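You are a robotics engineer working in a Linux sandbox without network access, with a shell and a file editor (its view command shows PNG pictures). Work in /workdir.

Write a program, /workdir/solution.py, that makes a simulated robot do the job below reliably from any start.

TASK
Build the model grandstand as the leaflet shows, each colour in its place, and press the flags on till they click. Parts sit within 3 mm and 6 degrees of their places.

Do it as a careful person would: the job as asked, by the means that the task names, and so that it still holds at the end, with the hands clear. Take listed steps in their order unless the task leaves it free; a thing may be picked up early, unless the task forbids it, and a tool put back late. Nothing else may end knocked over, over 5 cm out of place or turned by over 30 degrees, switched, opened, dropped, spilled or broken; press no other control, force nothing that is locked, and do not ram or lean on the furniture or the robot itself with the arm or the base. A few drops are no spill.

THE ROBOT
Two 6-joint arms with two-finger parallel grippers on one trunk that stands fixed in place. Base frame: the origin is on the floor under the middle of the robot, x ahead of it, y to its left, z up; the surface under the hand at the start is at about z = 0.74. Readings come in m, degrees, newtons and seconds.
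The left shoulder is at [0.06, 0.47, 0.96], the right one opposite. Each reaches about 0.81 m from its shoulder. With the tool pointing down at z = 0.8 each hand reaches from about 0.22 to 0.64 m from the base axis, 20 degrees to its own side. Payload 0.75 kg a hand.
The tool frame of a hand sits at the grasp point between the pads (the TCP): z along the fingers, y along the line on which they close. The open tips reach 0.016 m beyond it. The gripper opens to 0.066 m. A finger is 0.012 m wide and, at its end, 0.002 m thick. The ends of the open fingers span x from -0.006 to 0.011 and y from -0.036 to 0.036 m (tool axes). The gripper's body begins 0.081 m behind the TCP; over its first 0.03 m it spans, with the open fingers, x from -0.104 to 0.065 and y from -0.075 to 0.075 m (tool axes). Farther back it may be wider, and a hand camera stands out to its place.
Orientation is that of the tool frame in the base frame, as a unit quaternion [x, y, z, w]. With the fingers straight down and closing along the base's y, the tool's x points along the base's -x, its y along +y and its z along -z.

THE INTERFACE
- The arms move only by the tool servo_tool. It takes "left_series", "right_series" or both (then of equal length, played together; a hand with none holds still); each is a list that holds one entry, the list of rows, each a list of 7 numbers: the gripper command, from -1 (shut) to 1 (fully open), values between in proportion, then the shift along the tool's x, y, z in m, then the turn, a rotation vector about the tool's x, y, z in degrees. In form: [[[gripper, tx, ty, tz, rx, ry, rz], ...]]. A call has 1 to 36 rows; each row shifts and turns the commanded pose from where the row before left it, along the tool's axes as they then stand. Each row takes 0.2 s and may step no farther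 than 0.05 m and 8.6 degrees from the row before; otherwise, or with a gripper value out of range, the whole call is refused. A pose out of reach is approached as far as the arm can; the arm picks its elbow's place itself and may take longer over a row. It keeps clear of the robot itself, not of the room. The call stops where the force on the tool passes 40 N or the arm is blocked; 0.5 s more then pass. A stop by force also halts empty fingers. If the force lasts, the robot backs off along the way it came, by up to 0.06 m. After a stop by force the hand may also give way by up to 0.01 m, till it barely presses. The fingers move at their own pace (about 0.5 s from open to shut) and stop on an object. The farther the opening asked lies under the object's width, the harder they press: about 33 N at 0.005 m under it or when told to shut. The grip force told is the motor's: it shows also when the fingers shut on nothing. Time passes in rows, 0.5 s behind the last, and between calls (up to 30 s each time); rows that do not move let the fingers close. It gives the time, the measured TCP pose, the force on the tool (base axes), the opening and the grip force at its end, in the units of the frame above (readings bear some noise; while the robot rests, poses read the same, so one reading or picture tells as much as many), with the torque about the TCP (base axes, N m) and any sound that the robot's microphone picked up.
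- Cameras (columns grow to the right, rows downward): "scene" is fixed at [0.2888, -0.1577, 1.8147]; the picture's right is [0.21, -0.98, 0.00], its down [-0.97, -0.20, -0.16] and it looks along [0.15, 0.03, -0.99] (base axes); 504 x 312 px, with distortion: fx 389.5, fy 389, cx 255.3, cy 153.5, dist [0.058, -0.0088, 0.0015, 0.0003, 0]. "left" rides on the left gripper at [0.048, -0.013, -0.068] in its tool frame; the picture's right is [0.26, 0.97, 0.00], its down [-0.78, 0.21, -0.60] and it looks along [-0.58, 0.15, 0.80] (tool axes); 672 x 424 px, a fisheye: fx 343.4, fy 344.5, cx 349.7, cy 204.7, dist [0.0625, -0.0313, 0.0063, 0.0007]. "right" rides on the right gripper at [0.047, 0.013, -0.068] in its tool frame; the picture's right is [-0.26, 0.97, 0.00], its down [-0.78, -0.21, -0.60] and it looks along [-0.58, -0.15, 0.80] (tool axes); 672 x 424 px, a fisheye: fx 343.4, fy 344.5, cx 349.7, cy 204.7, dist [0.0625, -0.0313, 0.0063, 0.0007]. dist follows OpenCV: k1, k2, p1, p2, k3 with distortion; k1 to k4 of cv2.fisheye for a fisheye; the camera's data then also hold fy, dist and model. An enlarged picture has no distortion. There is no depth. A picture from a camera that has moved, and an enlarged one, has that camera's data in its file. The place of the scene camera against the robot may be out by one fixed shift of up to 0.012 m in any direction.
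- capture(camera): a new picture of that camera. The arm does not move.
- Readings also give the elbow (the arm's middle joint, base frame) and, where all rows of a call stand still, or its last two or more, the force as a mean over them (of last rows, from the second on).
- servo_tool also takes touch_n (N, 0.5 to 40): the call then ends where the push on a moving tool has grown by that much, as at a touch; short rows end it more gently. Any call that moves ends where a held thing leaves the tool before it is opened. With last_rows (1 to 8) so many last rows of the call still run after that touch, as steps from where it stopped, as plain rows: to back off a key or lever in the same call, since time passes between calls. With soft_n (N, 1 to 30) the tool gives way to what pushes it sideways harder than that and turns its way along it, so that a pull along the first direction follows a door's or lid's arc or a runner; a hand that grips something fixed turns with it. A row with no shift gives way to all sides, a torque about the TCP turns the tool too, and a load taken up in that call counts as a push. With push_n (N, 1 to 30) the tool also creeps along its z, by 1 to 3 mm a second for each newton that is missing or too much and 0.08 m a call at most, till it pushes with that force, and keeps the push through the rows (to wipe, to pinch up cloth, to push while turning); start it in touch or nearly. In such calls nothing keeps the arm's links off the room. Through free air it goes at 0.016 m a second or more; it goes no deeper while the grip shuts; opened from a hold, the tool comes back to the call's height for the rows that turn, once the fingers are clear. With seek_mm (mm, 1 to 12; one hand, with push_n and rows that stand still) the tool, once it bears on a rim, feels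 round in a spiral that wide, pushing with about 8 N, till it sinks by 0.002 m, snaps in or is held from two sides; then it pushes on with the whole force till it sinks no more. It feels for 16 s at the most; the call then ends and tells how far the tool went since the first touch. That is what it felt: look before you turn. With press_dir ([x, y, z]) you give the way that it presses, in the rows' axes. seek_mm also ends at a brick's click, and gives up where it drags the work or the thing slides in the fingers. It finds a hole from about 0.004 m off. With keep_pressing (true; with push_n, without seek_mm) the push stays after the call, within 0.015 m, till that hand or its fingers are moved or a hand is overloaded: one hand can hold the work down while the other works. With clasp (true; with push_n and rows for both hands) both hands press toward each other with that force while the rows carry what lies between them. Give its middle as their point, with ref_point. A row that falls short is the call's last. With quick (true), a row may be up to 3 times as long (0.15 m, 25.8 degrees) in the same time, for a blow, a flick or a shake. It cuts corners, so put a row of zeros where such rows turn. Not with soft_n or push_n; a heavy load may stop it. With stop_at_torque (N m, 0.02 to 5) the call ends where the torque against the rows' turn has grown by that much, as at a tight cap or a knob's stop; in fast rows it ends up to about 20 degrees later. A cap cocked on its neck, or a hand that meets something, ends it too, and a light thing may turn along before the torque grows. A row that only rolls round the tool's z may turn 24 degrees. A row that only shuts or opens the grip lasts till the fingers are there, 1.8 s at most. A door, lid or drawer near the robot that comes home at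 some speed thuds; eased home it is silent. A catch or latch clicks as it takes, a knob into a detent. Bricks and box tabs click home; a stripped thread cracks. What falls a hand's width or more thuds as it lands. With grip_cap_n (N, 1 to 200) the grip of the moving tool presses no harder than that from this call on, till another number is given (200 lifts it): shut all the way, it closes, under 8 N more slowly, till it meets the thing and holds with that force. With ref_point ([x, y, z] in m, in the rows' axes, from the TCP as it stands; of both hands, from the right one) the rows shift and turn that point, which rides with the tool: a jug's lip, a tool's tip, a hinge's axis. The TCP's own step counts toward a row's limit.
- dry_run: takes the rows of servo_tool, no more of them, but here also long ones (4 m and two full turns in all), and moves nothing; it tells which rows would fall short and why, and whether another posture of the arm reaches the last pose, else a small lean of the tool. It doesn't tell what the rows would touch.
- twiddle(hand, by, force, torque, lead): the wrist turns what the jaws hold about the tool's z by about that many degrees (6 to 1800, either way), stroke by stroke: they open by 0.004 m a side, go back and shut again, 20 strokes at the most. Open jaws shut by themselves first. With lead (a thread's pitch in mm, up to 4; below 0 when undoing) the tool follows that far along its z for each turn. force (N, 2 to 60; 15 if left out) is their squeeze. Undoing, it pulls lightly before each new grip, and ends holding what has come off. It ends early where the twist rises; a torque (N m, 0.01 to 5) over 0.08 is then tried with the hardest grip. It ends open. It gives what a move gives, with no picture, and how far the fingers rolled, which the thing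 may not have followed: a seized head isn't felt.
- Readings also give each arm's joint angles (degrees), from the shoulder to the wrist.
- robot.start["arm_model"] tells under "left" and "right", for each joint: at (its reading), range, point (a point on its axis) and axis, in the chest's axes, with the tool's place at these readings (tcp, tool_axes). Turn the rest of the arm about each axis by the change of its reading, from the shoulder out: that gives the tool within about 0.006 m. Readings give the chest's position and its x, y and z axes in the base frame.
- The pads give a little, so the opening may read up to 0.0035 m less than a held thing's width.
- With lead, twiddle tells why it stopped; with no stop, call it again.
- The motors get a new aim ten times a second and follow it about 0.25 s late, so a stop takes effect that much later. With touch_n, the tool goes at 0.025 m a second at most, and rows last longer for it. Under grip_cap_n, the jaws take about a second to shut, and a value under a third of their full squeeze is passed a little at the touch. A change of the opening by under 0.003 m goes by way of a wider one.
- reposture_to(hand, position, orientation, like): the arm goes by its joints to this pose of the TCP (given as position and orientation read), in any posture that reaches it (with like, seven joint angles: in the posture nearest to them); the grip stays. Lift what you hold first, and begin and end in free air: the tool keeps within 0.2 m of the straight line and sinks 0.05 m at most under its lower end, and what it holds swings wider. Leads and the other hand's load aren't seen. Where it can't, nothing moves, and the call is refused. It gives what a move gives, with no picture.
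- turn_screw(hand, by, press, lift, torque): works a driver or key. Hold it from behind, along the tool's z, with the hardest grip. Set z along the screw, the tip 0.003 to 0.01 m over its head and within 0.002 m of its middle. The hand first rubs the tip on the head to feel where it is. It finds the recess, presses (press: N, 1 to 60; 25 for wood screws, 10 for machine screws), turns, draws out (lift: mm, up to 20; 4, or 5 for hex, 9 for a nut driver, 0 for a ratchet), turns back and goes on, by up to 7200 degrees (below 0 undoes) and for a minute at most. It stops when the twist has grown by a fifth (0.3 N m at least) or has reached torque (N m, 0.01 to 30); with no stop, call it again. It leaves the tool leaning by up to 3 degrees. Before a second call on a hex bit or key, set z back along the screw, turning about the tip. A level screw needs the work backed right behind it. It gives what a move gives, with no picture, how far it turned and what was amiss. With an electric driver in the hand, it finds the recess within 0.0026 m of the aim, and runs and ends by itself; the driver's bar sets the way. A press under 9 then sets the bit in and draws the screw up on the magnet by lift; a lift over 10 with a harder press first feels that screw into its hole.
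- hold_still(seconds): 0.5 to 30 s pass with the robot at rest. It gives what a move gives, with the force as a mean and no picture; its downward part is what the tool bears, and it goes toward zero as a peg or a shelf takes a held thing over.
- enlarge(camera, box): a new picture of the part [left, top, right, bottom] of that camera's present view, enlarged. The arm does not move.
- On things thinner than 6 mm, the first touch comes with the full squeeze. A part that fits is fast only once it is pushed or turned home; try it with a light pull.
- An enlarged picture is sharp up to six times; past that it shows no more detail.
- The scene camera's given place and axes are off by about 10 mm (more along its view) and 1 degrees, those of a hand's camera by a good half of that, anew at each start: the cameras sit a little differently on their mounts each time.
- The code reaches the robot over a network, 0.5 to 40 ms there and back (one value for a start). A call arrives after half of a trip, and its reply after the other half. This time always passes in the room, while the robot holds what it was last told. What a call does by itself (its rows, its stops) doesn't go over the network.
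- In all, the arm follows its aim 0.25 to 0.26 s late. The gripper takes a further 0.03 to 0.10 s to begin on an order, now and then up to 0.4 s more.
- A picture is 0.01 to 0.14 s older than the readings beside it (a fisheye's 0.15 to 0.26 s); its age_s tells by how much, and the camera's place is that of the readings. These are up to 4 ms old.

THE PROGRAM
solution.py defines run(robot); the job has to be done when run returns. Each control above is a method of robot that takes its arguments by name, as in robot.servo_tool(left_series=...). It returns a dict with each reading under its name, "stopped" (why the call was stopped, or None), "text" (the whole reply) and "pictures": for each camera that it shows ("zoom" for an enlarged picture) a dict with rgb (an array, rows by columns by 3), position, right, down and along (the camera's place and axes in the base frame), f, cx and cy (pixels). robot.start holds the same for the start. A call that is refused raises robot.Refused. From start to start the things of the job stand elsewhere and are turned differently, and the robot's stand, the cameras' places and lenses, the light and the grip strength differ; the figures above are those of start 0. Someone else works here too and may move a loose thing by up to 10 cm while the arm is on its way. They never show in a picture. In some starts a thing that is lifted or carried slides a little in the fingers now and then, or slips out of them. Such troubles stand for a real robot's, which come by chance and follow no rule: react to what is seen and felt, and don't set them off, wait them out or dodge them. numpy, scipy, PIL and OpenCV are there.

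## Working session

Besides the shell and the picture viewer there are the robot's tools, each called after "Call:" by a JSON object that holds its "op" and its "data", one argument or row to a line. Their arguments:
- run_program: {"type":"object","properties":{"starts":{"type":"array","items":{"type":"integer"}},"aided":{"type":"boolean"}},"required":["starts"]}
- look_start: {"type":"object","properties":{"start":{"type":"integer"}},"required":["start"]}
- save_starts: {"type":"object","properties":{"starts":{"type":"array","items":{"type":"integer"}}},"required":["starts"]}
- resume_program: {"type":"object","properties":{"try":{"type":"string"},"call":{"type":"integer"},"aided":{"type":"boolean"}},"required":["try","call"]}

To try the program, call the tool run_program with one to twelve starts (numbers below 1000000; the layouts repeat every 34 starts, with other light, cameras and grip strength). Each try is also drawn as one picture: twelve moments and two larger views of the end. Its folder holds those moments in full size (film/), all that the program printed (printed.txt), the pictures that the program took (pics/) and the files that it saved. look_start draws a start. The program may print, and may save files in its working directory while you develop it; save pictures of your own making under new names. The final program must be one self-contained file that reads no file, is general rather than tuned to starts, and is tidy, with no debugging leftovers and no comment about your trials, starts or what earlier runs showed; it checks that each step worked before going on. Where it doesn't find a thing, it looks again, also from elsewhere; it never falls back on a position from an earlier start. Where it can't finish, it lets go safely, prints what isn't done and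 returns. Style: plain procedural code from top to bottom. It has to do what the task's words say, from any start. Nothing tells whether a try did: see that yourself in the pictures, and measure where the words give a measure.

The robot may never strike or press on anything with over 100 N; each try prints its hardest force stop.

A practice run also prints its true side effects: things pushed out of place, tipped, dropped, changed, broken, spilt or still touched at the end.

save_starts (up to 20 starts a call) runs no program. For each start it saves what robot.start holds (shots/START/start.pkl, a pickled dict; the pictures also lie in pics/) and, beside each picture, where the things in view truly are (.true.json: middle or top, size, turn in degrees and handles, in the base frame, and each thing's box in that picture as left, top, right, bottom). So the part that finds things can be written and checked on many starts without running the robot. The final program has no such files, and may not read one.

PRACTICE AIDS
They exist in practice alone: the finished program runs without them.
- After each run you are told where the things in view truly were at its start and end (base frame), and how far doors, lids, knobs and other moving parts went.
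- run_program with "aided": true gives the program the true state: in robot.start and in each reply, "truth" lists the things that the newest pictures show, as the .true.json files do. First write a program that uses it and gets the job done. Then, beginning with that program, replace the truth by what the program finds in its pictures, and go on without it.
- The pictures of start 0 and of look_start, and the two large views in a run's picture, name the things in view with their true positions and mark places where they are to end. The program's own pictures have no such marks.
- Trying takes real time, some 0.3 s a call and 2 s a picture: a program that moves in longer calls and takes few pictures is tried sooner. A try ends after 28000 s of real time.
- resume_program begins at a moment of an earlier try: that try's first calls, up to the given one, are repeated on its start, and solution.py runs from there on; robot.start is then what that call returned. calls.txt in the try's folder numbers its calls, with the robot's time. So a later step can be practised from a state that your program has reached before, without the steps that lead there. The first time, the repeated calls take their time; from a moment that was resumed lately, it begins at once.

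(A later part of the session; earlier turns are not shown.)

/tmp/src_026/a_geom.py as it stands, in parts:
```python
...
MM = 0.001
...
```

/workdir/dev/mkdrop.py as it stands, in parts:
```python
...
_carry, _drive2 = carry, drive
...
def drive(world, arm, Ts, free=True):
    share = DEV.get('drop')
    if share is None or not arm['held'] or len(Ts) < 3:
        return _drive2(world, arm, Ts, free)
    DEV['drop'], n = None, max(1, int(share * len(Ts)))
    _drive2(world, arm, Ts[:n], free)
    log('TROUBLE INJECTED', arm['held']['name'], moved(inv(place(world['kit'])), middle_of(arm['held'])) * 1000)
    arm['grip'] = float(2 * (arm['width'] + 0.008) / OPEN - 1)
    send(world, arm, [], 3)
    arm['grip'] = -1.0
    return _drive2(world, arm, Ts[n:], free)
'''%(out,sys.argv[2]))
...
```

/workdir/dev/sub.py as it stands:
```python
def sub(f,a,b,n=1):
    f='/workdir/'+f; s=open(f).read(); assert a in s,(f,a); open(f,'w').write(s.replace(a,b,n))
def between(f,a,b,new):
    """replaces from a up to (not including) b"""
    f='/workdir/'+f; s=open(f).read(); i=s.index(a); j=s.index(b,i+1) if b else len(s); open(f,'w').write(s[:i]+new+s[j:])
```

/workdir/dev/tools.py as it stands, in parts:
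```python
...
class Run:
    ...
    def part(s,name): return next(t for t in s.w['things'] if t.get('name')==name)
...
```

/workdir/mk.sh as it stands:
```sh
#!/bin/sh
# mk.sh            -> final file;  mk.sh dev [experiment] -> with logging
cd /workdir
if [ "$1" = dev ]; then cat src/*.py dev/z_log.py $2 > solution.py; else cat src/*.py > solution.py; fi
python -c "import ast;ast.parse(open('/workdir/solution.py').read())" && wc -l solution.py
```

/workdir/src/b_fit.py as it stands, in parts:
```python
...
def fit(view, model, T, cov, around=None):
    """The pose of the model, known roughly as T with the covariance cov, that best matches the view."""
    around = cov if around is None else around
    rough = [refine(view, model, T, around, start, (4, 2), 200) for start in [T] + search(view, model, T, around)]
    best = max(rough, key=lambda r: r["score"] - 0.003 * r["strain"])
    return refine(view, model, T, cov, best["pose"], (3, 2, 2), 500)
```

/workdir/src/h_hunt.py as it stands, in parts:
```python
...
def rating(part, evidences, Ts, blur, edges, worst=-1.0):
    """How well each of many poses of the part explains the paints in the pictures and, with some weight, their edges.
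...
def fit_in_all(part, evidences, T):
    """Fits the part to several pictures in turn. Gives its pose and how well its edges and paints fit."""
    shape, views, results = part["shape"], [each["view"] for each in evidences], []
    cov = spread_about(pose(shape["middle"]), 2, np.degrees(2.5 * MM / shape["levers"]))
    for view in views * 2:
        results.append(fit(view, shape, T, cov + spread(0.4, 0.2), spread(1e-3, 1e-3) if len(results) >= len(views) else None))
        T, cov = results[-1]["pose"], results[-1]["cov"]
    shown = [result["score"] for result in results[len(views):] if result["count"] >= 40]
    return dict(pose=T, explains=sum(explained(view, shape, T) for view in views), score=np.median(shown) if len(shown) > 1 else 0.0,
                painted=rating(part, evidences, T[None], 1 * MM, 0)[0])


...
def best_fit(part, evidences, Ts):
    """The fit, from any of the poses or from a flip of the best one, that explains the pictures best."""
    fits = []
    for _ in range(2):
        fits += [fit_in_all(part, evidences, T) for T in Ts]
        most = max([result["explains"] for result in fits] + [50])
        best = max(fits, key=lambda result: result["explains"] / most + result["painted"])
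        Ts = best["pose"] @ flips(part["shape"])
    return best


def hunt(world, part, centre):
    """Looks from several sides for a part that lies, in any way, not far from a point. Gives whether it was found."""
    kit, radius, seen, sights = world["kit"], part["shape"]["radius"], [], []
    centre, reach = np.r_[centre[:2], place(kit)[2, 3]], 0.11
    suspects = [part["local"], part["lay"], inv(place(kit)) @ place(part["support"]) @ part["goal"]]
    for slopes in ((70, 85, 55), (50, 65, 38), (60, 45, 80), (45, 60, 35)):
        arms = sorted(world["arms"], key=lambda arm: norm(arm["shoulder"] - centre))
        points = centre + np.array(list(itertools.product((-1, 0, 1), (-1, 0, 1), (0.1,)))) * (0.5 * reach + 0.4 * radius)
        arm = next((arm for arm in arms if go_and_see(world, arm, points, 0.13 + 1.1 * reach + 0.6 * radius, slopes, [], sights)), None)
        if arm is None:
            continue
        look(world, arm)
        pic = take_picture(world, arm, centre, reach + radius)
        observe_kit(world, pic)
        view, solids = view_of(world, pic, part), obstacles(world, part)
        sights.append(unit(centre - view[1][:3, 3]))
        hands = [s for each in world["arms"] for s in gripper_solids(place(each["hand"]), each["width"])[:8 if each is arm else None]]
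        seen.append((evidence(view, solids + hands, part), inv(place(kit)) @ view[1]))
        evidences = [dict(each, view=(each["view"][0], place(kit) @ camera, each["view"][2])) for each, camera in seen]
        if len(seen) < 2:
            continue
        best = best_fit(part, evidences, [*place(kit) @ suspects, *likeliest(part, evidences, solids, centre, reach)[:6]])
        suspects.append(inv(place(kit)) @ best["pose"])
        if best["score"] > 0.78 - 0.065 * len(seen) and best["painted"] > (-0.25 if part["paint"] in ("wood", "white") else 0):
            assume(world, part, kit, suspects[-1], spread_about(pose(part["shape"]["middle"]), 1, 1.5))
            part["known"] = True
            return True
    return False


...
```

View /tmp/m.png

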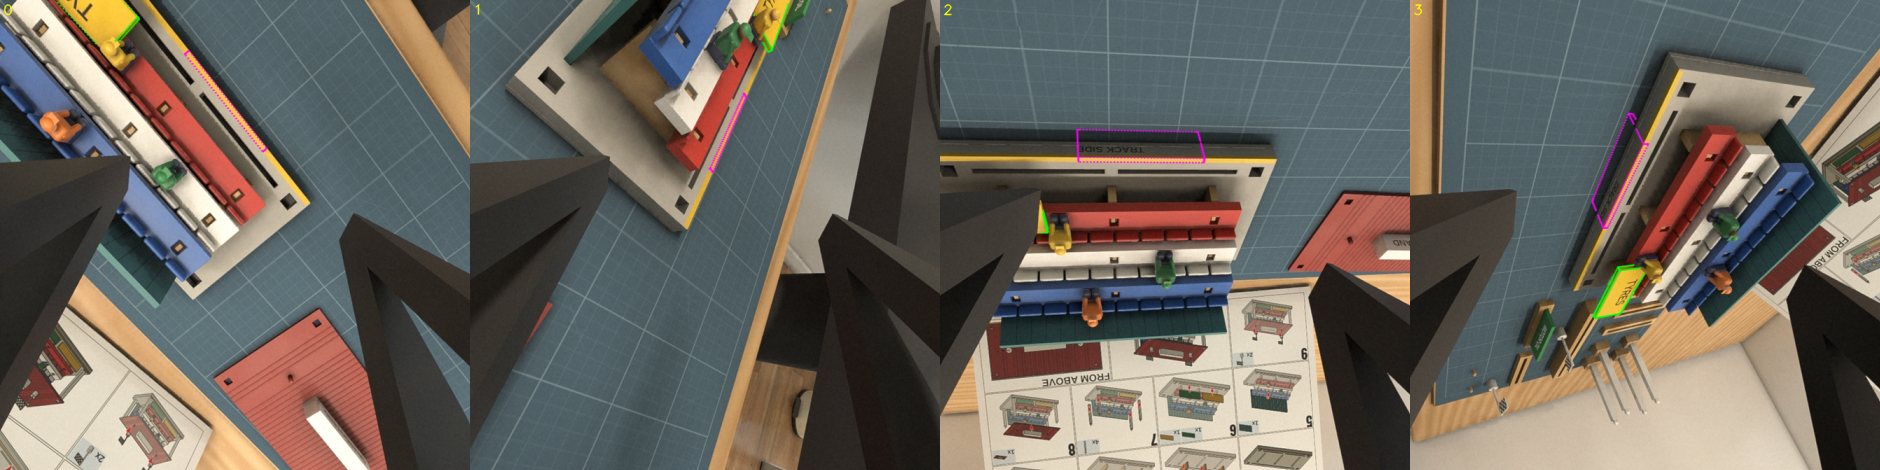

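```bash
cd /workdir && python - <<'E'
exec(open('/workdir/dev/sub.py').read())
sub('src/h_hunt.py','''painted=rating(part, evidences, T[None], 1 * MM, 0)[0])''','''painted=rating(part, evidences, T[None], 1 * MM, 0)[0] + 0.25 * (part["paint"] in ("wood", "white")))''')
sub('src/h_hunt.py','''result["explains"] / most + result["painted"])''','''result["explains"] / most + result["painted"] + 0.5 * (result["painted"] > 0))''')
sub('src/h_hunt.py','''best["painted"] > (-0.25 if part["paint"] in ("wood", "white") else 0):''','''best["painted"] > 0:''')
sub('src/h_hunt.py','''Gives its pose and how well its edges and paints fit."""''','''Gives its pose and how well its edges and paints fit;
    wood and white have an allowance, as they often lie on their like."""''')
E
cat src/i_plan.py
```

```text
# ---------------------------------------------------------------- choosing grasps

KINDS = ("build", "rest", "park", "hand")
MAT_SPOTS = np.array([(x, y, MAT) for x in (-160, -120, -30, 60) for y in range(-380, 400, 54)]) * MM


def places_along(a, b):
    """Places for a finger's pad between two edges."""
    insets = np.array([3, 4.5] if b - a < 0.02 else [4.5, 8]) * MM
    insets = insets[insets < (b - a) / 2 - 0.7 * MM]
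    return np.r_[a + insets, b - insets, np.linspace(a, b, 2 * int((b - a) / 0.035) + 3)[1:-1]]


def with_room(shape, grasps):
    """Those grasps in which the open hand keeps off the part, each with how far it backs off to be clear of it."""
    for back in (0, 0.012, 0.03):
        clouds = hand_clouds(grasps["G"] @ pose((0, 0, -back)), grasps["width"] + 2 * GAP)
        grasps = some(grasps, clearance(clouds, shape["bulk"]) > 2.2 * MM)
    skin = swept(inv(grasps["G"]), shape["skin"])
    between = np.where(np.abs(skin[..., 0] - PAD[0]) < 0.02, 0.016 - skin[..., 2], 0).max(1)
    return dict(grasps, back=np.maximum(between + 0.012, 0.03))


def grasps_of(shape):
    """All useful ways to pinch a part squarely: the tool's pose in the part's frame, the width between the fingers
    and a cost."""
    if "grasps" in shape:
        return shape["grasps"]
    pad = np.array([(-4.7, 0, 3.3), (4.7, 0, 3.3), (-3, 0, -2), (3, 0, -2), (0, 0, 1)]) * MM
    found = []
    for *spans, axis, turn, penalty in shape["pinches"]:
        low, high = np.array(spans).T * MM
        lines = [places_along(a, b) for a, b in zip(low, high)]
        lines[axis] = [(low[axis] + high[axis]) / 2]
        facing = np.roll(np.eye(3), axis - 1, axis=0)
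        R = np.concatenate([facing @ about(1, np.arange(0, 360, 15.0)) @ about(2, flip) for flip in (0.0, 180.0)])
        Gs = poses(R, np.array(list(itertools.product(*lines)))[:, None]).reshape(-1, 4, 4)
        inside = np.delete(np.minimum(swept(Gs, pad) - low, high - swept(Gs, pad)), axis, -1).min(-1)
        Gs = pose(turn=(0, 0, turn)) @ Gs
        cost = penalty + np.mean(np.clip(1 - inside / (2 * MM), 0, 2.5) ** 2, 1)
        cost += np.sum(((Gs[:, :3, 3] - shape["hold"][0]) / shape["hold"][1]) ** 2, 1)
        keep = cost < cost.min() + 3.5
        found.append((Gs[keep] @ pose(-PAD), np.full(keep.sum(), high[axis] - low[axis]), cost[keep]))
    Gs, width, cost = map(np.concatenate, zip(*found))
    shape["grasps"] = with_room(shape, dict(G=Gs, width=width, cost=cost, square=Gs, narrow=width))
    return shape["grasps"]


def slanted_grasps(shape):
    """Pinches that meet the part's faces at a slant. Each keeps the square one, and its width, that it may end as."""
    square, found = grasps_of(shape), []
    square = some(square, square["cost"] < square["cost"].min() + 1.5)
    for slant, axis, back in itertools.product((-24, -12, 12, 24), np.eye(3)[::2], (0, 2.5 * MM)):
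        Gs = square["G"] @ pose(PAD, slant * axis) @ pose(-PAD - back * UP)
        x, y, z = np.moveaxis(swept(inv(Gs), shape["skin"]) - PAD, -1, 0)
        touched = (np.abs(x) < 7 * MM) & (np.abs(z + 5 * MM) < 9 * MM)
        low, high = np.where(touched, y, 0).min(1), np.where(touched, y, 0).max(1)
        Gs[:, :3, 3] += Gs[:, :3, 1] * (low + high)[:, None] / 2
        cost = square["cost"] + 2 + abs(slant) / 6 + 0.5 * back / MM
        found.append(some(dict(square, G=Gs, width=np.maximum(high - low, square["width"]), cost=cost), high - low > 0.9 * square["width"]))
    return with_room(shape, {key: np.concatenate([each[key] for each in found]) for key in square})


def some(grasps, ids):
    return {key: value[ids] for key, value in grasps.items()}


def reach_costs(arm, Ts, back, lift):
    """What it costs the arm to come to each tool pose from behind and to leave it upward; infinite out of reach."""
    body = np.concatenate([piece["corners"] for piece, side, _ in gripper() if not side])
    cost = np.full(Ts.shape[:-2], np.inf)
    above = (Ts[..., 2, :3] @ body.T).min(-1) + Ts[..., 2, 3] > TABLE_TOP + 5 * MM
    Ts, back = Ts[above], np.broadcast_to(back, above.shape)[above]
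    q, room = joints_for(arm, Ts)
    room = np.min([room] + [joints_for(arm, T)[1] for T in (Ts @ poses(np.eye(3), -back[:, None] * UP), raised(Ts, lift))], 0)
    stretch = 2 * np.exp((14 + arm["bend"] - q[:, 2]).clip(None, 0) / 14)
    cost[above] = np.where(room > 0, 1.2 * np.exp(-room.clip(0) / 6) + stretch + 0.6 * (1 + Ts[:, 2, 2]), np.inf)
    return cost


def room_on_way(arm, Ts, grasps, lift, solids):
    """How near the hand comes to the solids on that way."""
    wide = grasps["width"] + 2 * GAP
    room = clearance(arm_clouds(arm, Ts, wide), solids)
    for share, height in ((0.3, 0), (0.6, 0), (1, 0), (0, lift / 2), (0, lift)):
        fits = room > -1 * MM
        if fits.any():
            on_way = raised(Ts @ poses(np.eye(3), -share * grasps["back"][:, None] * UP), height)[fits]
            room[fits] = np.minimum(room[fits], clearance(arm_clouds(arm, on_way, (wide if share else grasps["width"])[fits]), solids) - 2 * MM * share)
    return room


def room_costs(arm, Ts, grasps, lift, solids):
    """What it costs that the hand comes near other things, above all near those that a touch would tip over."""
    room = room_on_way(arm, Ts, grasps, lift, solids)
    cost = np.where(room > -1 * MM, 2.5 * np.exp(-room / (1.5 * MM)) + np.exp(-room / (8 * MM)), np.inf)
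    fits, frail = np.isfinite(cost), [s for s in solids if s["frail"]]
    if frail and fits.any():
        cost[fits] += 10 * np.exp(-room_on_way(arm, Ts[fits], some(grasps, fits), lift, frail) / (4 * MM))
    return cost


def costs_at(arm, T, grasps, lift, solids, most=500):
    """For each grasp, what it costs the arm to take the part from the pose T, or to leave it there."""
    Ts = T @ grasps["G"]
    cost = reach_costs(arm, Ts, grasps["back"], lift)
    order = np.argsort(cost + grasps["cost"])[:np.isfinite(cost).sum()]
    out = np.full(len(Ts), np.inf)
    for first in range(0, len(order), 300):
        if np.isfinite(out).sum() < most:
            ids = order[first:first + 300]
            out[ids] = cost[ids] + room_costs(arm, Ts[ids], some(grasps, ids), lift, solids)
    return out


def alike(Gs, G, turn):
    """Which of the grasps pinch the part near where G does, and are turned less than about so many degrees from it."""
    apart = np.linalg.norm(Gs[:, :3, 3] + Gs[:, :3, :3] @ PAD - moved(G, PAD), axis=1)
    return (np.abs(Gs[:, :3, :3] - G[:3, :3]).max((1, 2)) < np.radians(turn)) & (apart < 0.02)


def varied(grasps, cost, count):
    """The cheapest grasps, passing over those much like a cheaper one."""
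    cost, ids = cost.copy(), []
    while len(ids) < count and np.isfinite(cost).any():
        ids.append(cost.argmin())
        cost[alike(grasps["G"], grasps["G"][ids[-1]], 6)] = np.inf
    return np.array(ids, int)


def goals_of(part):
    return [part["goal"] @ pose(turn=(0, 0, turn)) for turn in part["shape"]["turns"]]


def lift_of(part):
    return part["shape"]["sink"] + 18 * MM


def free_spots(world, part, solids):
    """Poses in which the part can rest on clear places of the mat."""
    shape = part["shape"]
    rests = [rest for rest in shape["rests"] if shape["stands"] or rest[2, 2] < 0.9]
    Ts = poses(about(2, np.arange(0, 360, 30.0)), MAT_SPOTS[:, None]).reshape(-1, 1, 4, 4) @ rests
    Ts = place(world["kit"]) @ Ts.reshape(-1, 4, 4)
    return Ts[clearance([(swept(Ts, shape["skin"]), 0.0)], standing(world, solids)) > 0.018]


def vacant_places(world, part):
    """The places on the base plate that wait for parts of the same shape."""
    return np.array([place(other["support"]) @ goal for other in world["parts"] for goal in goals_of(other)
                     if other["shape"] is part["shape"] and other is not part and not other["built"]]).reshape(-1, 4, 4)


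def air_spots(part):
    """Poses in free air between the two arms."""
    turns = Rotation.create_group("I").as_matrix()
    turns = np.concatenate([about(2, np.arange(0, 360, 30.0)), turns])
    middles = np.array([(x, y, z) for x in (0.32, 0.4) for y in (-0.08, 0.0, 0.08) for z in (0.87, 0.93)])
    return (poses(turns, middles[:, None]) @ pose(-part["shape"]["middle"])).reshape(-1, 4, 4)


def hands_apart(first, second):
    """The room between two hands on one part, for each pair of their grasps."""
    room = np.zeros((len(first["G"]), len(second["G"])))
    for k, (G, width, back) in enumerate(zip(first["G"], first["width"], first["back"])):
        solids = gripper_solids(G, width + GAP) + gripper_solids(G @ pose((0, 0, -back / 2)), width + 2 * GAP)
        room[k] = np.min([clearance(hand_clouds(second["G"] @ poses(np.eye(3), -share * second["back"][:, None] * UP),
                                                second["width"] + 2 * GAP), solids) for share in (0, 0.5, 1)], 0)
    return room


def best_relay(part, giver, first, taker, second, spots, kind, solids):
    """The cheapest way to pass the part from one of the first grasps to one of the second, at one of the spots.
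    A part that can't tip over may be let go a little above the mat."""
    in_air, drop = kind == "hand", 3 * MM * (kind == "rest" and not part["shape"]["frail"])
    first, second = (some(grasps, varied(grasps, grasps["cost"], 60 if in_air else 120)) for grasps in (first, second))
    if not (len(first["G"]) and len(second["G"]) and len(spots)):
        return dict(kind=kind, cost=np.inf)
    pair = first["cost"][:, None] + second["cost"]
    if in_air:
        room = hands_apart(first, second)
        pair = pair + 1.5 + np.where(room > 2 * MM, 3 * np.exp(-room / (6 * MM)), np.inf)
    lift = 0.0 if in_air else lift_of(part)
    give, take = (reach_costs(arm, spots[:, None] @ grasps["G"], grasps["back"], lift) for arm, grasps in ((giver, first), (taker, second)))
    extra = 1.5 + (1 - spots[:, 2, 2]) * (0.3 if in_air else 1)
    best = dict(cost=np.inf)
    bounds = np.array([(pair + a[:, None] + b).min() for a, b in zip(give, take)]) + extra
    for k in np.argsort(bounds)[:60]:
        if bounds[k] + 0.8 >= best["cost"]:
            break
        if in_air and clearance([(swept(spots[k:k + 1], part["shape"]["skin"]), 0.0)], solids)[0] < 0.025:
            continue
        for arm, grasps, cost, spot in ((giver, first, give[k], raised(spots[k], drop)), (taker, second, take[k], spots[k])):
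            ids = np.flatnonzero(np.isfinite(cost))
            cost[ids] += room_costs(arm, spot @ grasps["G"][ids], some(grasps, ids), lift, solids)
        total = pair + give[k][:, None] + take[k] + extra[k]
        i, j = np.unravel_index(total.argmin(), total.shape)
        if total[i, j] < best["cost"]:
            best = dict(cost=total[i, j], arm=giver, grasp=some(first, i), spot=spots[k], taker=taker, regrasp=some(second, j))
    return dict(best, kind=kind)


def relays(world, part, takes, costs_on, solids):
    """Plans that change the grip: the part is rested, parked in a vacant place or handed over, and then taken
    with a grasp that has the given costs from there on."""
    places = dict(rest=free_spots(world, part, solids), park=vacant_places(world, part), hand=air_spots(part))
    return [best_relay(part, arm, own, taker, dict(grasps_of(part["shape"]), cost=cost), spots, kind, solids)
            for taker, cost in zip(world["arms"], costs_on) for arm, own in takes for kind, spots in places.items()
            if kind != "hand" or arm is not taker]


def ways_to_take(world, part, grasps, solids):
    """For each arm that can take the part, or for the one that holds it, the grasps with their costs."""
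    for arm in world["arms"]:
        if arm["held"] is part:
            return [(arm, some(dict(arm["grasp"], G=inv(part["local"]), cost=np.float64(0)), None))]
    costs = [grasps["cost"] + costs_at(arm, place(part), grasps, lift_of(part), solids, 1500) for arm in world["arms"]]
    return [(arm, some(dict(grasps, cost=cost), np.isfinite(cost))) for arm, cost in zip(world["arms"], costs) if np.isfinite(cost).any()]


def plan(world, part, good_enough, kinds=KINDS):
    """How to get a part on toward its place: the arm and the grasp that take it, the spot to bring it to, and the
    cost, which is infinite if there is no way. Unless it can go straight there at a cost that is good enough,
    changes of grip are weighed too, and after them slanted grasps."""
    def wary(grasps):
        return dict(grasps, cost=grasps["cost"] + 2 * sum(alike(grasps["G"], G, 22) for G in part["failed"]))

    def best():
        return min([each for each in plans if each["kind"] in kinds], key=lambda each: each["cost"], default=dict(cost=np.inf))

    grasps, solids, lift = wary(grasps_of(part["shape"])), obstacles(world, part), lift_of(part)
    goals = [place(part["support"]) @ goal for goal in goals_of(part)]
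    takes, plans = ways_to_take(world, part, grasps, solids), []
    for (arm, own), goal in itertools.product(takes, goals):
        cost = own["cost"] + costs_at(arm, goal, own, lift, solids, 200)
        plans.append(dict(cost=cost.min(), arm=arm, grasp=some(own, cost.argmin()), spot=goal, kind="build"))
    if best()["cost"] > good_enough:
        placing = grasps["cost"] + [np.min([costs_at(arm, goal, grasps, lift, solids, 400) for goal in goals], 0) for arm in world["arms"]]
        plans += relays(world, part, takes, placing, solids)
        if best()["cost"] > 18 and part["parent"] is world["kit"]:
            slanted = ways_to_take(world, part, wary(slanted_grasps(part["shape"])), solids)
            plans += relays(world, part, slanted, placing, solids)
            takes += slanted
    if best()["cost"] > 20 and part["shape"]["stands"]:
        righting = np.where(grasps["G"][:, 2, 2] < -0.6, 12 + grasps["cost"], np.inf)
        plans += relays(world, part, takes, [righting] * 2, solids)
    return best()
```

```bash
cd /workdir && python - <<'E'
exec(open('/workdir/dev/sub.py').read())
sub('dev/mkdrop.py','return _drive2(world, arm, Ts[n:], free)','return _drive2(world, arm, Ts[n:n + 1], free)')
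E
cp -r src /tmp/src_027 && ./mk.sh dev && python -m pyflakes solution.py 2>/dev/null | head; (nohup sh -c 'for i in $(seq 1 150); do echo $(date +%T) $(free -m | sed -n 2p) $(ps -eo rss,comm --sort=-rss | sed -n 2,4p); sleep 60; done' > /tmp/mem.log 2>&1 &)
```

```text
2548 solution.py
```

Call:
{"op": "run_program", "data": {
  "starts": [34,47,38,40,37,35,41,42,45,49]
}}

```text
start 34: the program ran to its end; ended at 1435 s after 900 calls; force stops 0; side effects: none; picture: runs/027_start34/film.png
truly, at the start (base frame, m): stepped frame middle [0.595, -0.255, 0.78], turned -90.0 degrees; stepped frame middle [0.595, -0.307, 0.78], turned -90.0 degrees; stepped frame middle [0.595, -0.359, 0.78], turned -90.0 degrees; seat row middle [0.416, 0.205, 0.755], turned -90.0 degrees; spectator figure middle [0.394, -0.055, 0.76], turned 94.0 degrees; seat row middle [0.362, 0.205, 0.755], turned -90.0 degrees; spectator figure middle [0.479, -0.543, 0.754], turned 61.0 degrees; seat row middle [0.47, 0.205, 0.755], turned -90.0 degrees; spectator figure middle [0.464, -0.247, 0.76], turned -173.0 degrees; wall panel middle [0.5, -0.365, 0.796], turned -90.0 degrees; advert board middle [0.438, -0.43, 0.762], turned -90.0 degrees; advert board middle [0.438, -0.295, 0.762], turned -90.0 degrees; roof post middle [0.565, -0.42, 0.806], turned -90.0 degrees; roof post middle [0.565, -0.472, 0.806], turned -90.0 degrees; roof post middle [0.62, -0.42, 0.806], turned -90.0 degrees; roof post middle [0.62, -0.472, 0.806], turned -90.0 degrees
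truly, at the end (base frame, m): stepped frame middle [0.52, 0.005, 0.786], turned -90.0 degrees; stepped frame middle [0.519, -0.075, 0.786], turned -90.0 degrees; stepped frame middle [0.519, -0.155, 0.786], turned -90.0 degrees; seat row middle [0.493, -0.076, 0.789], turned -90.0 degrees; spectator figure middle [0.491, -0.115, 0.803], turned -90.0 degrees; seat row middle [0.519, -0.076, 0.806], turned -90.0 degrees; spectator figure middle [0.516, -0.036, 0.82], turned -91.0 degrees; seat row middle [0.545, -0.075, 0.823], turned -90.0 degrees; spectator figure middle [0.542, -0.095, 0.837], turned -90.0 degrees; wall panel middle [0.573, -0.076, 0.802], turned -90.0 degrees; advert board middle [0.467, -0.024, 0.768], turned -90.0 degrees; advert board middle [0.467, -0.126, 0.768], turned -90.0 degrees; roof post middle [0.573, 0.037, 0.812], turned 90.0 degrees; roof post middle [0.572, -0.189, 0.812], turned 0.0 degrees; roof post middle [0.467, 0.038, 0.812], turned 0.0 degrees; roof post middle [0.466, -0.188, 0.812], turned -90.0 degrees
the white row is no longer where it was
the white row doesn't sit right

start 47: the program ran to its end; ended at 2567 s after 1351 calls; force stops 18, the hardest at 40 N; side effects: stand flag0 on the floor; picture: runs/027_start47/film.png
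truly, at the start (base frame, m): stepped frame middle [0.595, -0.255, 0.78], turned -90.0 degrees; stepped frame middle [0.595, -0.307, 0.78], turned -90.0 degrees; stepped frame middle [0.595, -0.359, 0.78], turned -90.0 degrees; seat row middle [0.416, 0.205, 0.755], turned -90.0 degrees; spectator figure middle [0.333, -0.337, 0.76], turned 33.0 degrees; seat row middle [0.347, -0.055, 0.755], turned -89.0 degrees; spectator figure middle [0.403, -0.191, 0.76], turned -72.0 degrees; seat row middle [0.47, 0.205, 0.755], turned -90.0 degrees; spectator figure middle [0.676, -0.404, 0.747], turned 116.0 degrees; wall panel middle [0.5, -0.365, 0.796], turned -90.0 degrees; advert board middle [0.438, -0.43, 0.762], turned -90.0 degrees; advert board middle [0.438, -0.295, 0.762], turned -90.0 degrees; roof post middle [0.565, -0.42, 0.806], turned -90.0 degrees; roof post middle [0.565, -0.472, 0.806], turned -90.0 degrees; roof post middle [0.62, -0.42, 0.806], turned -90.0 degrees; roof post middle [0.62, -0.472, 0.806], turned -90.0 degrees
truly, at the end (base frame, m): stepped frame middle [0.515, 0.0, 0.786], turned -92.0 degrees; stepped frame middle [0.512, -0.08, 0.786], turned -92.0 degrees; stepped frame middle [0.509, -0.16, 0.786], turned -92.0 degrees; seat row middle [0.487, -0.078, 0.789], turned -92.0 degrees; spectator figure middle [0.482, -0.118, 0.803], turned -92.0 degrees; seat row middle [0.512, -0.08, 0.806], turned -92.0 degrees; spectator figure middle [0.51, -0.04, 0.82], turned -93.0 degrees; seat row middle [0.539, -0.081, 0.823], turned -92.0 degrees; spectator figure middle [0.535, -0.1, 0.837], turned -91.0 degrees; wall panel middle [0.565, -0.082, 0.802], turned -92.0 degrees; advert board middle [0.461, -0.027, 0.768], turned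 -92.0 degrees; advert board middle [0.457, -0.128, 0.768], turned -92.0 degrees; roof post middle [0.569, 0.031, 0.812], turned -2.0 degrees; roof post middle [0.56, -0.195, 0.812], turned -92.0 degrees; roof post middle [0.463, 0.035, 0.812], turned 88.0 degrees; roof post middle [0.454, -0.191, 0.812], turned -2.0 degrees
the right arm was stopped: stopped in row 6 (right hand): the force on the tool passed its
the right arm was stopped: stopped in row 5 (right hand): the force on the tool passed its
the right arm was stopped: stopped in row 4 (right hand): the force on the tool passed its
the right arm was stopped: stopped in row 8 (right hand): the force on the tool passed its
the right arm was stopped: stopped in row 7 (right hand): the force on the tool passed its
the yellow board is no longer where it was
the green board is no longer where it was
the fingers don't get to the front right post
the orange figure is no longer where it was
the fingers don't get to the orange figure
the left flag is no longer where it was
the left flag is not to be seen
 "solution.py", line 1196, in send
    reply = world["robot"].servo_tool(**{arm["name"] + "_series": [rows[first:first + 36]]})
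  File "solution.py", line 2423, in call
    raise Cap()
<run_path>.Cap

start 38: the program ran to its end; ended at 1452 s after 860 calls; force stops 0; side effects: none; picture: runs/027_start38/film.png
truly, at the start (base frame, m): stepped frame middle [0.545, -0.305, 0.78], turned -90.0 degrees; stepped frame middle [0.545, -0.357, 0.78], turned -90.0 degrees; stepped frame middle [0.545, -0.409, 0.78], turned -90.0 degrees; seat row middle [0.365, 0.215, 0.755], turned -83.0 degrees; spectator figure middle [0.254, -0.472, 0.749], turned 98.0 degrees; seat row middle [0.273, 0.094, 0.755], turned 84.0 degrees; spectator figure middle [0.474, -0.625, 0.754], turned 170.0 degrees; seat row middle [0.424, 0.121, 0.755], turned 88.0 degrees; spectator figure middle [0.302, -0.079, 0.76], turned 43.0 degrees; wall panel middle [0.45, -0.415, 0.796], turned -90.0 degrees; advert board middle [0.388, -0.48, 0.762], turned -90.0 degrees; advert board middle [0.388, -0.345, 0.762], turned -90.0 degrees; roof post middle [0.515, -0.47, 0.806], turned -90.0 degrees; roof post middle [0.515, -0.522, 0.806], turned -90.0 degrees; roof post middle [0.57, -0.47, 0.806], turned -90.0 degrees; roof post middle [0.57, -0.522, 0.806], turned -90.0 degrees
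truly, at the end (base frame, m): stepped frame middle [0.47, -0.045, 0.786], turned -90.0 degrees; stepped frame middle [0.47, -0.125, 0.786], turned -90.0 degrees; stepped frame middle [0.47, -0.205, 0.786], turned -90.0 degrees; seat row middle [0.445, -0.125, 0.789], turned -90.0 degrees; spectator figure middle [0.442, -0.165, 0.803], turned -90.0 degrees; seat row middle [0.471, -0.125, 0.806], turned -90.0 degrees; spectator figure middle [0.468, -0.085, 0.82], turned -90.0 degrees; seat row middle [0.496, -0.125, 0.823], turned -90.0 degrees; spectator figure middle [0.493, -0.146, 0.837], turned -90.0 degrees; wall panel middle [0.521, -0.125, 0.802], turned -90.0 degrees; advert board middle [0.417, -0.074, 0.768], turned -90.0 degrees; advert board middle [0.417, -0.176, 0.768], turned -90.0 degrees; roof post middle [0.523, -0.012, 0.812], turned 90.0 degrees; roof post middle [0.417, -0.012, 0.812], turned 90.0 degrees; roof post middle [0.417, -0.238, 0.812], turned -180.0 degrees; grandstand roof middle [0.471, -0.125, 0.877], turned -90.0 degrees
the yellow figure is no longer where it was

start 40: the program ran to its end; ended at 1824 s after 1058 calls; force stops 0; side effects: none; picture: runs/027_start40/film.png
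truly, at the start (base frame, m): stepped frame middle [0.595, -0.305, 0.78], turned -90.0 degrees; stepped frame middle [0.595, -0.357, 0.78], turned -90.0 degrees; stepped frame middle [0.595, -0.409, 0.78], turned -90.0 degrees; seat row middle [0.416, 0.155, 0.755], turned -90.0 degrees; spectator figure middle [0.345, -0.291, 0.76], turned -132.0 degrees; seat row middle [0.362, 0.155, 0.755], turned -90.0 degrees; seat row middle [0.469, 0.198, 0.755], turned 88.0 degrees; spectator figure middle [0.405, -0.224, 0.76], turned -103.0 degrees; wall panel middle [0.5, -0.415, 0.796], turned -90.0 degrees; advert board middle [0.438, -0.48, 0.762], turned -90.0 degrees; advert board middle [0.438, -0.345, 0.762], turned -90.0 degrees; roof post middle [0.565, -0.47, 0.806], turned -90.0 degrees; roof post middle [0.565, -0.522, 0.806], turned -90.0 degrees; roof post middle [0.62, -0.47, 0.806], turned -90.0 degrees; roof post middle [0.62, -0.522, 0.806], turned -90.0 degrees; grandstand roof middle [0.62, 0.239, 0.759], turned -86.0 degrees
truly, at the end (base frame, m): stepped frame middle [0.521, -0.044, 0.786], turned -90.0 degrees; stepped frame middle [0.521, -0.125, 0.786], turned -90.0 degrees; stepped frame middle [0.521, -0.205, 0.786], turned -90.0 degrees; seat row middle [0.495, -0.125, 0.789], turned -90.0 degrees; spectator figure middle [0.492, -0.164, 0.803], turned -90.0 degrees; seat row middle [0.521, -0.124, 0.806], turned -90.0 degrees; spectator figure middle [0.518, -0.084, 0.82], turned -90.0 degrees; seat row middle [0.547, -0.124, 0.823], turned -90.0 degrees; spectator figure middle [0.544, -0.144, 0.837], turned -90.0 degrees; wall panel middle [0.574, -0.125, 0.802], turned -90.0 degrees; advert board middle [0.468, -0.073, 0.768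], turned -90.0 degrees; advert board middle [0.467, -0.176, 0.768], turned -90.0 degrees; roof post middle [0.574, -0.012, 0.812], turned 0.0 degrees; roof post middle [0.573, -0.238, 0.812], turned -90.0 degrees; roof post middle [0.468, -0.011, 0.812], turned 0.0 degrees; roof post middle [0.467, -0.237, 0.812], turned -90.0 degrees
the wall doesn't go in
the fingers don't get to the back right post
the back right post is no longer where it was

start 37: the program ran to its end; ended at 741 s after 409 calls; force stops 0; side effects: none; picture: runs/027_start37/film.png
truly, at the start (base frame, m): stepped frame middle [0.545, -0.255, 0.78], turned -90.0 degrees; stepped frame middle [0.545, -0.307, 0.78], turned -90.0 degrees; stepped frame middle [0.545, -0.359, 0.78], turned -90.0 degrees; seat row middle [0.35, 0.23, 0.755], turned 85.0 degrees; spectator figure middle [0.476, -0.562, 0.754], turned 177.0 degrees; seat row middle [0.268, 0.252, 0.753], turned 89.0 degrees; spectator figure middle [0.352, -0.225, 0.76], turned 158.0 degrees; seat row middle [0.42, 0.205, 0.755], turned -90.0 degrees; spectator figure middle [0.284, -0.407, 0.76], turned -29.0 degrees; wall panel middle [0.45, -0.365, 0.796], turned -90.0 degrees; advert board middle [0.388, -0.43, 0.762], turned -90.0 degrees; advert board middle [0.388, -0.295, 0.762], turned -90.0 degrees; roof post middle [0.515, -0.42, 0.806], turned -90.0 degrees; roof post middle [0.515, -0.472, 0.806], turned -90.0 degrees; roof post middle [0.57, -0.42, 0.806], turned -90.0 degrees; roof post middle [0.57, -0.472, 0.806], turned -90.0 degrees
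truly, at the end (base frame, m): stepped frame middle [0.47, 0.005, 0.786], turned -90.0 degrees; stepped frame middle [0.47, -0.075, 0.786], turned -90.0 degrees; stepped frame middle [0.578, -0.247, 0.757], turned -64.0 degrees; seat row middle [0.35, 0.23, 0.755], turned 85.0 degrees; spectator figure middle [0.476, -0.562, 0.754], turned 177.0 degrees; seat row middle [0.268, 0.252, 0.753], turned 90.0 degrees; spectator figure middle [0.352, -0.225, 0.76], turned 158.0 degrees; seat row middle [0.42, 0.205, 0.755], turned -90.0 degrees; spectator figure middle [0.284, -0.407, 0.76], turned -29.0 degrees; wall panel middle [0.523, -0.075, 0.802], turned -90.0 degrees; advert board middle [0.417, -0.024, 0.768], turned -90.0 degrees; advert board middle [0.417, -0.126, 0.768], turned -90.0 degrees; roof post middle [0.523, 0.038, 0.812], turned 90.0 degrees; roof post middle [0.523, -0.188, 0.812], turned 0.0 degrees; roof post middle [0.417, 0.038, 0.812], turned 90.0 degrees; roof post middle [0.417, -0.188, 0.812], turned 90.0 degrees
the right arm was stopped: stopped in row 9 (right hand): the held thing left the tool; th
no hand can bring the right frame to its place
not done: the right frame is not in its place
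not done: the red row is not in its place
not done: the white row is not in its place
not done: the blue row is not in its place
not done: the yellow figure is not in its place
not done: the green figure is not in its place
not done: the orange figure is not in its place
not done: the roof is not in its place
not done: the left flag is not in its place
not done: the right flag is not in its place

start 35: the program ran to its end; ended at 1278 s after 764 calls; force stops 0; side effects: none; picture: runs/027_start35/film.png
truly, at the start (base frame, m): stepped frame middle [0.495, -0.255, 0.78], turned -90.0 degrees; stepped frame middle [0.495, -0.307, 0.78], turned -90.0 degrees; stepped frame middle [0.495, -0.359, 0.78], turned -90.0 degrees; seat row middle [0.316, 0.205, 0.755], turned -90.0 degrees; seat row middle [0.262, 0.205, 0.755], turned -90.0 degrees; spectator figure middle [0.282, -0.032, 0.76], turned 131.0 degrees; seat row middle [0.37, 0.205, 0.755], turned -90.0 degrees; spectator figure middle [0.288, 0.001, 0.76], turned 94.0 degrees; wall panel middle [0.4, -0.365, 0.796], turned -90.0 degrees; advert board middle [0.338, -0.43, 0.762], turned -90.0 degrees; advert board middle [0.338, -0.295, 0.762], turned -90.0 degrees; roof post middle [0.465, -0.42, 0.806], turned -90.0 degrees; roof post middle [0.465, -0.472, 0.806], turned -90.0 degrees; roof post middle [0.52, -0.42, 0.806], turned -90.0 degrees; roof post middle [0.52, -0.472, 0.806], turned -90.0 degrees; grandstand roof middle [0.478, 0.205, 0.759], turned -90.0 degrees
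truly, at the end (base frame, m): stepped frame middle [0.42, 0.005, 0.786], turned -90.0 degrees; stepped frame middle [0.421, -0.075, 0.786], turned -90.0 degrees; stepped frame middle [0.421, -0.155, 0.786], turned -90.0 degrees; seat row middle [0.395, -0.075, 0.789], turned -90.0 degrees; spectator figure middle [0.392, -0.115, 0.803], turned -90.0 degrees; seat row middle [0.421, -0.075, 0.806], turned -90.0 degrees; spectator figure middle [0.418, -0.035, 0.82], turned -90.0 degrees; seat row middle [0.447, -0.075, 0.823], turned -90.0 degrees; spectator figure middle [0.444, -0.095, 0.837], turned -90.0 degrees; wall panel middle [0.473, -0.075, 0.802], turned -90.0 degrees; advert board middle [0.367, -0.024, 0.768], turned -90.0 degrees; advert board middle [0.368, -0.126, 0.768], turned -90.0 degrees; roof post middle [0.473, 0.038, 0.812], turned 2.0 degrees; roof post middle [0.474, -0.188, 0.812], turned 0.0 degrees; roof post middle [0.367, 0.038, 0.812], turned 90.0 degrees; roof post middle [0.367, -0.188, 0.812], turned -180.0 degrees
the back left post is no longer where it was
the back left post doesn't go in
the right flag is no longer where it was

start 41: the program ran to its end; ended at 1361 s after 854 calls; force stops 0; side effects: none; picture: runs/027_start41/film.png
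truly, at the start (base frame, m): stepped frame middle [0.545, -0.205, 0.78], turned -90.0 degrees; stepped frame middle [0.545, -0.257, 0.78], turned -90.0 degrees; stepped frame middle [0.545, -0.309, 0.78], turned -90.0 degrees; seat row middle [0.366, 0.255, 0.755], turned -90.0 degrees; spectator figure middle [0.543, -0.359, 0.76], turned -3.0 degrees; seat row middle [0.301, 0.296, 0.755], turned -85.0 degrees; spectator figure middle [0.281, -0.056, 0.76], turned 43.0 degrees; seat row middle [0.42, 0.255, 0.755], turned -90.0 degrees; spectator figure middle [0.265, -0.257, 0.757], turned -82.0 degrees; wall panel middle [0.45, -0.315, 0.796], turned -90.0 degrees; advert board middle [0.388, -0.38, 0.762], turned -90.0 degrees; advert board middle [0.388, -0.245, 0.762], turned -90.0 degrees; roof post middle [0.515, -0.37, 0.806], turned -90.0 degrees; roof post middle [0.515, -0.422, 0.806], turned -90.0 degrees; roof post middle [0.57, -0.37, 0.806], turned -90.0 degrees; roof post middle [0.57, -0.422, 0.806], turned -90.0 degrees
truly, at the end (base frame, m): stepped frame middle [0.47, 0.056, 0.786], turned -90.0 degrees; stepped frame middle [0.47, -0.024, 0.786], turned -90.0 degrees; stepped frame middle [0.47, -0.104, 0.786], turned -90.0 degrees; seat row middle [0.444, -0.024, 0.789], turned -90.0 degrees; spectator figure middle [0.442, -0.064, 0.803], turned -90.0 degrees; seat row middle [0.47, -0.024, 0.806], turned -90.0 degrees; spectator figure middle [0.467, 0.016, 0.82], turned -90.0 degrees; seat row middle [0.496, -0.024, 0.823], turned -90.0 degrees; spectator figure middle [0.493, -0.045, 0.837], turned -90.0 degrees; wall panel middle [0.523, -0.024, 0.802], turned -90.0 degrees; advert board middle [0.417, 0.027, 0.768], turned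 -90.0 degrees; advert board middle [0.417, -0.076, 0.768], turned -90.0 degrees; roof post middle [0.522, 0.089, 0.812], turned -180.0 degrees; roof post middle [0.523, -0.137, 0.812], turned 0.0 degrees; roof post middle [0.417, 0.089, 0.812], turned 90.0 degrees; roof post middle [0.417, -0.137, 0.812], turned -180.0 degrees
the left flag has shifted in the fingers

start 42: the program ran to its end; ended at 1417 s after 914 calls; force stops 0; side effects: none; picture: runs/027_start42/film.png
truly, at the start (base frame, m): stepped frame middle [0.545, -0.205, 0.78], turned -90.0 degrees; stepped frame middle [0.545, -0.257, 0.78], turned -90.0 degrees; stepped frame middle [0.545, -0.309, 0.78], turned -90.0 degrees; seat row middle [0.366, 0.255, 0.755], turned -90.0 degrees; spectator figure middle [0.287, -0.467, 0.754], turned -6.0 degrees; seat row middle [0.284, 0.142, 0.755], turned -76.0 degrees; spectator figure middle [0.343, -0.337, 0.76], turned -118.0 degrees; seat row middle [0.42, 0.255, 0.755], turned -90.0 degrees; spectator figure middle [0.439, -0.497, 0.754], turned 10.0 degrees; wall panel middle [0.45, -0.315, 0.796], turned -90.0 degrees; advert board middle [0.388, -0.38, 0.762], turned -90.0 degrees; advert board middle [0.388, -0.245, 0.762], turned -90.0 degrees; roof post middle [0.515, -0.37, 0.806], turned -90.0 degrees; roof post middle [0.515, -0.422, 0.806], turned -90.0 degrees; roof post middle [0.57, -0.37, 0.806], turned -90.0 degrees; roof post middle [0.57, -0.422, 0.806], turned -90.0 degrees
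truly, at the end (base frame, m): stepped frame middle [0.47, 0.056, 0.786], turned -89.0 degrees; stepped frame middle [0.471, -0.024, 0.786], turned -89.0 degrees; stepped frame middle [0.472, -0.104, 0.786], turned -89.0 degrees; seat row middle [0.445, -0.024, 0.789], turned -89.0 degrees; spectator figure middle [0.443, -0.065, 0.803], turned -89.0 degrees; seat row middle [0.471, -0.023, 0.806], turned -89.0 degrees; spectator figure middle [0.467, 0.017, 0.82], turned -89.0 degrees; seat row middle [0.497, -0.024, 0.823], turned -89.0 degrees; spectator figure middle [0.495, -0.044, 0.837], turned -89.0 degrees; wall panel middle [0.526, -0.023, 0.802], turned -89.0 degrees; advert board middle [0.417, 0.027, 0.768], turned -89.0 degrees; advert board middle [0.419, -0.075, 0.768], turned -89.0 degrees; roof post middle [0.523, 0.09, 0.812], turned -179.0 degrees; roof post middle [0.526, -0.136, 0.812], turned 1.0 degrees; roof post middle [0.417, 0.089, 0.812], turned 91.0 degrees; roof post middle [0.419, -0.137, 0.812], turned -89.0 degrees
the orange figure is no longer where it was

start 45: the program ran to its end; ended at 1432 s after 852 calls; force stops 0; side effects: none; picture: runs/027_start45/film.png
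truly, at the start (base frame, m): stepped frame middle [0.545, -0.255, 0.78], turned -90.0 degrees; stepped frame middle [0.545, -0.307, 0.78], turned -90.0 degrees; stepped frame middle [0.545, -0.359, 0.78], turned -90.0 degrees; seat row middle [0.354, 0.274, 0.755], turned -89.0 degrees; spectator figure middle [0.634, -0.417, 0.747], turned 92.0 degrees; seat row middle [0.312, 0.205, 0.755], turned -90.0 degrees; spectator figure middle [0.345, -0.493, 0.76], turned -102.0 degrees; seat row middle [0.42, 0.205, 0.755], turned -90.0 degrees; spectator figure middle [0.287, 0.011, 0.76], turned 18.0 degrees; wall panel middle [0.45, -0.365, 0.796], turned -90.0 degrees; advert board middle [0.388, -0.43, 0.762], turned -90.0 degrees; advert board middle [0.388, -0.295, 0.762], turned -90.0 degrees; roof post middle [0.515, -0.42, 0.806], turned -90.0 degrees; roof post middle [0.515, -0.472, 0.806], turned -90.0 degrees; roof post middle [0.57, -0.42, 0.806], turned -90.0 degrees; roof post middle [0.57, -0.472, 0.806], turned -90.0 degrees
truly, at the end (base frame, m): stepped frame middle [0.47, 0.005, 0.786], turned -90.0 degrees; stepped frame middle [0.47, -0.075, 0.786], turned -90.0 degrees; stepped frame middle [0.471, -0.155, 0.786], turned -90.0 degrees; seat row middle [0.444, -0.075, 0.789], turned -90.0 degrees; spectator figure middle [0.442, -0.114, 0.803], turned -90.0 degrees; seat row middle [0.47, -0.075, 0.806], turned -90.0 degrees; spectator figure middle [0.466, -0.036, 0.82], turned -90.0 degrees; seat row middle [0.497, -0.075, 0.823], turned -90.0 degrees; spectator figure middle [0.494, -0.095, 0.837], turned -90.0 degrees; wall panel middle [0.523, -0.075, 0.802], turned -90.0 degrees; advert board middle [0.417, -0.024, 0.768], turned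 -90.0 degrees; advert board middle [0.417, -0.126, 0.768], turned -90.0 degrees; roof post middle [0.522, 0.038, 0.812], turned 91.0 degrees; roof post middle [0.524, -0.188, 0.812], turned 0.0 degrees; roof post middle [0.417, 0.037, 0.812], turned -89.0 degrees; roof post middle [0.418, -0.188, 0.812], turned 0.0 degrees

start 49: the program ran to its end; ended at 1350 s after 819 calls; force stops 0; side effects: none; picture: runs/027_start49/film.png
truly, at the start (base frame, m): stepped frame middle [0.545, -0.205, 0.78], turned -90.0 degrees; stepped frame middle [0.545, -0.257, 0.78], turned -90.0 degrees; stepped frame middle [0.545, -0.309, 0.78], turned -90.0 degrees; seat row middle [0.366, 0.255, 0.755], turned -90.0 degrees; spectator figure middle [0.287, -0.512, 0.754], turned -164.0 degrees; seat row middle [0.293, 0.085, 0.755], turned -90.0 degrees; spectator figure middle [0.256, -0.087, 0.754], turned 51.0 degrees; seat row middle [0.438, 0.237, 0.755], turned 89.0 degrees; spectator figure middle [0.482, -0.347, 0.76], turned 79.0 degrees; wall panel middle [0.45, -0.315, 0.796], turned -90.0 degrees; advert board middle [0.388, -0.38, 0.762], turned -90.0 degrees; advert board middle [0.388, -0.245, 0.762], turned -90.0 degrees; roof post middle [0.515, -0.37, 0.806], turned -90.0 degrees; roof post middle [0.515, -0.422, 0.806], turned -90.0 degrees; roof post middle [0.57, -0.37, 0.806], turned -90.0 degrees; roof post middle [0.57, -0.422, 0.806], turned -90.0 degrees
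truly, at the end (base frame, m): stepped frame middle [0.467, 0.059, 0.786], turned -88.0 degrees; stepped frame middle [0.47, -0.021, 0.786], turned -88.0 degrees; stepped frame middle [0.473, -0.101, 0.786], turned -88.0 degrees; seat row middle [0.445, -0.022, 0.789], turned -88.0 degrees; spectator figure middle [0.444, -0.061, 0.803], turned -88.0 degrees; seat row middle [0.47, -0.021, 0.806], turned -88.0 degrees; spectator figure middle [0.465, 0.019, 0.82], turned -88.0 degrees; seat row middle [0.497, -0.02, 0.823], turned -88.0 degrees; wall panel middle [0.526, -0.019, 0.802], turned -88.0 degrees; advert board middle [0.416, 0.028, 0.768], turned -88.0 degrees; advert board middle [0.419, -0.073, 0.768], turned -88.0 degrees; roof post middle [0.519, 0.094, 0.812], turned -89.0 degrees; roof post middle [0.527, -0.132, 0.812], turned 2.0 degrees; roof post middle [0.413, 0.09, 0.812], turned 92.0 degrees; roof post middle [0.421, -0.136, 0.812], turned -88.0 degrees; grandstand roof middle [0.471, -0.021, 0.877], turned 92.0 degrees
the front left post is no longer where it was
```

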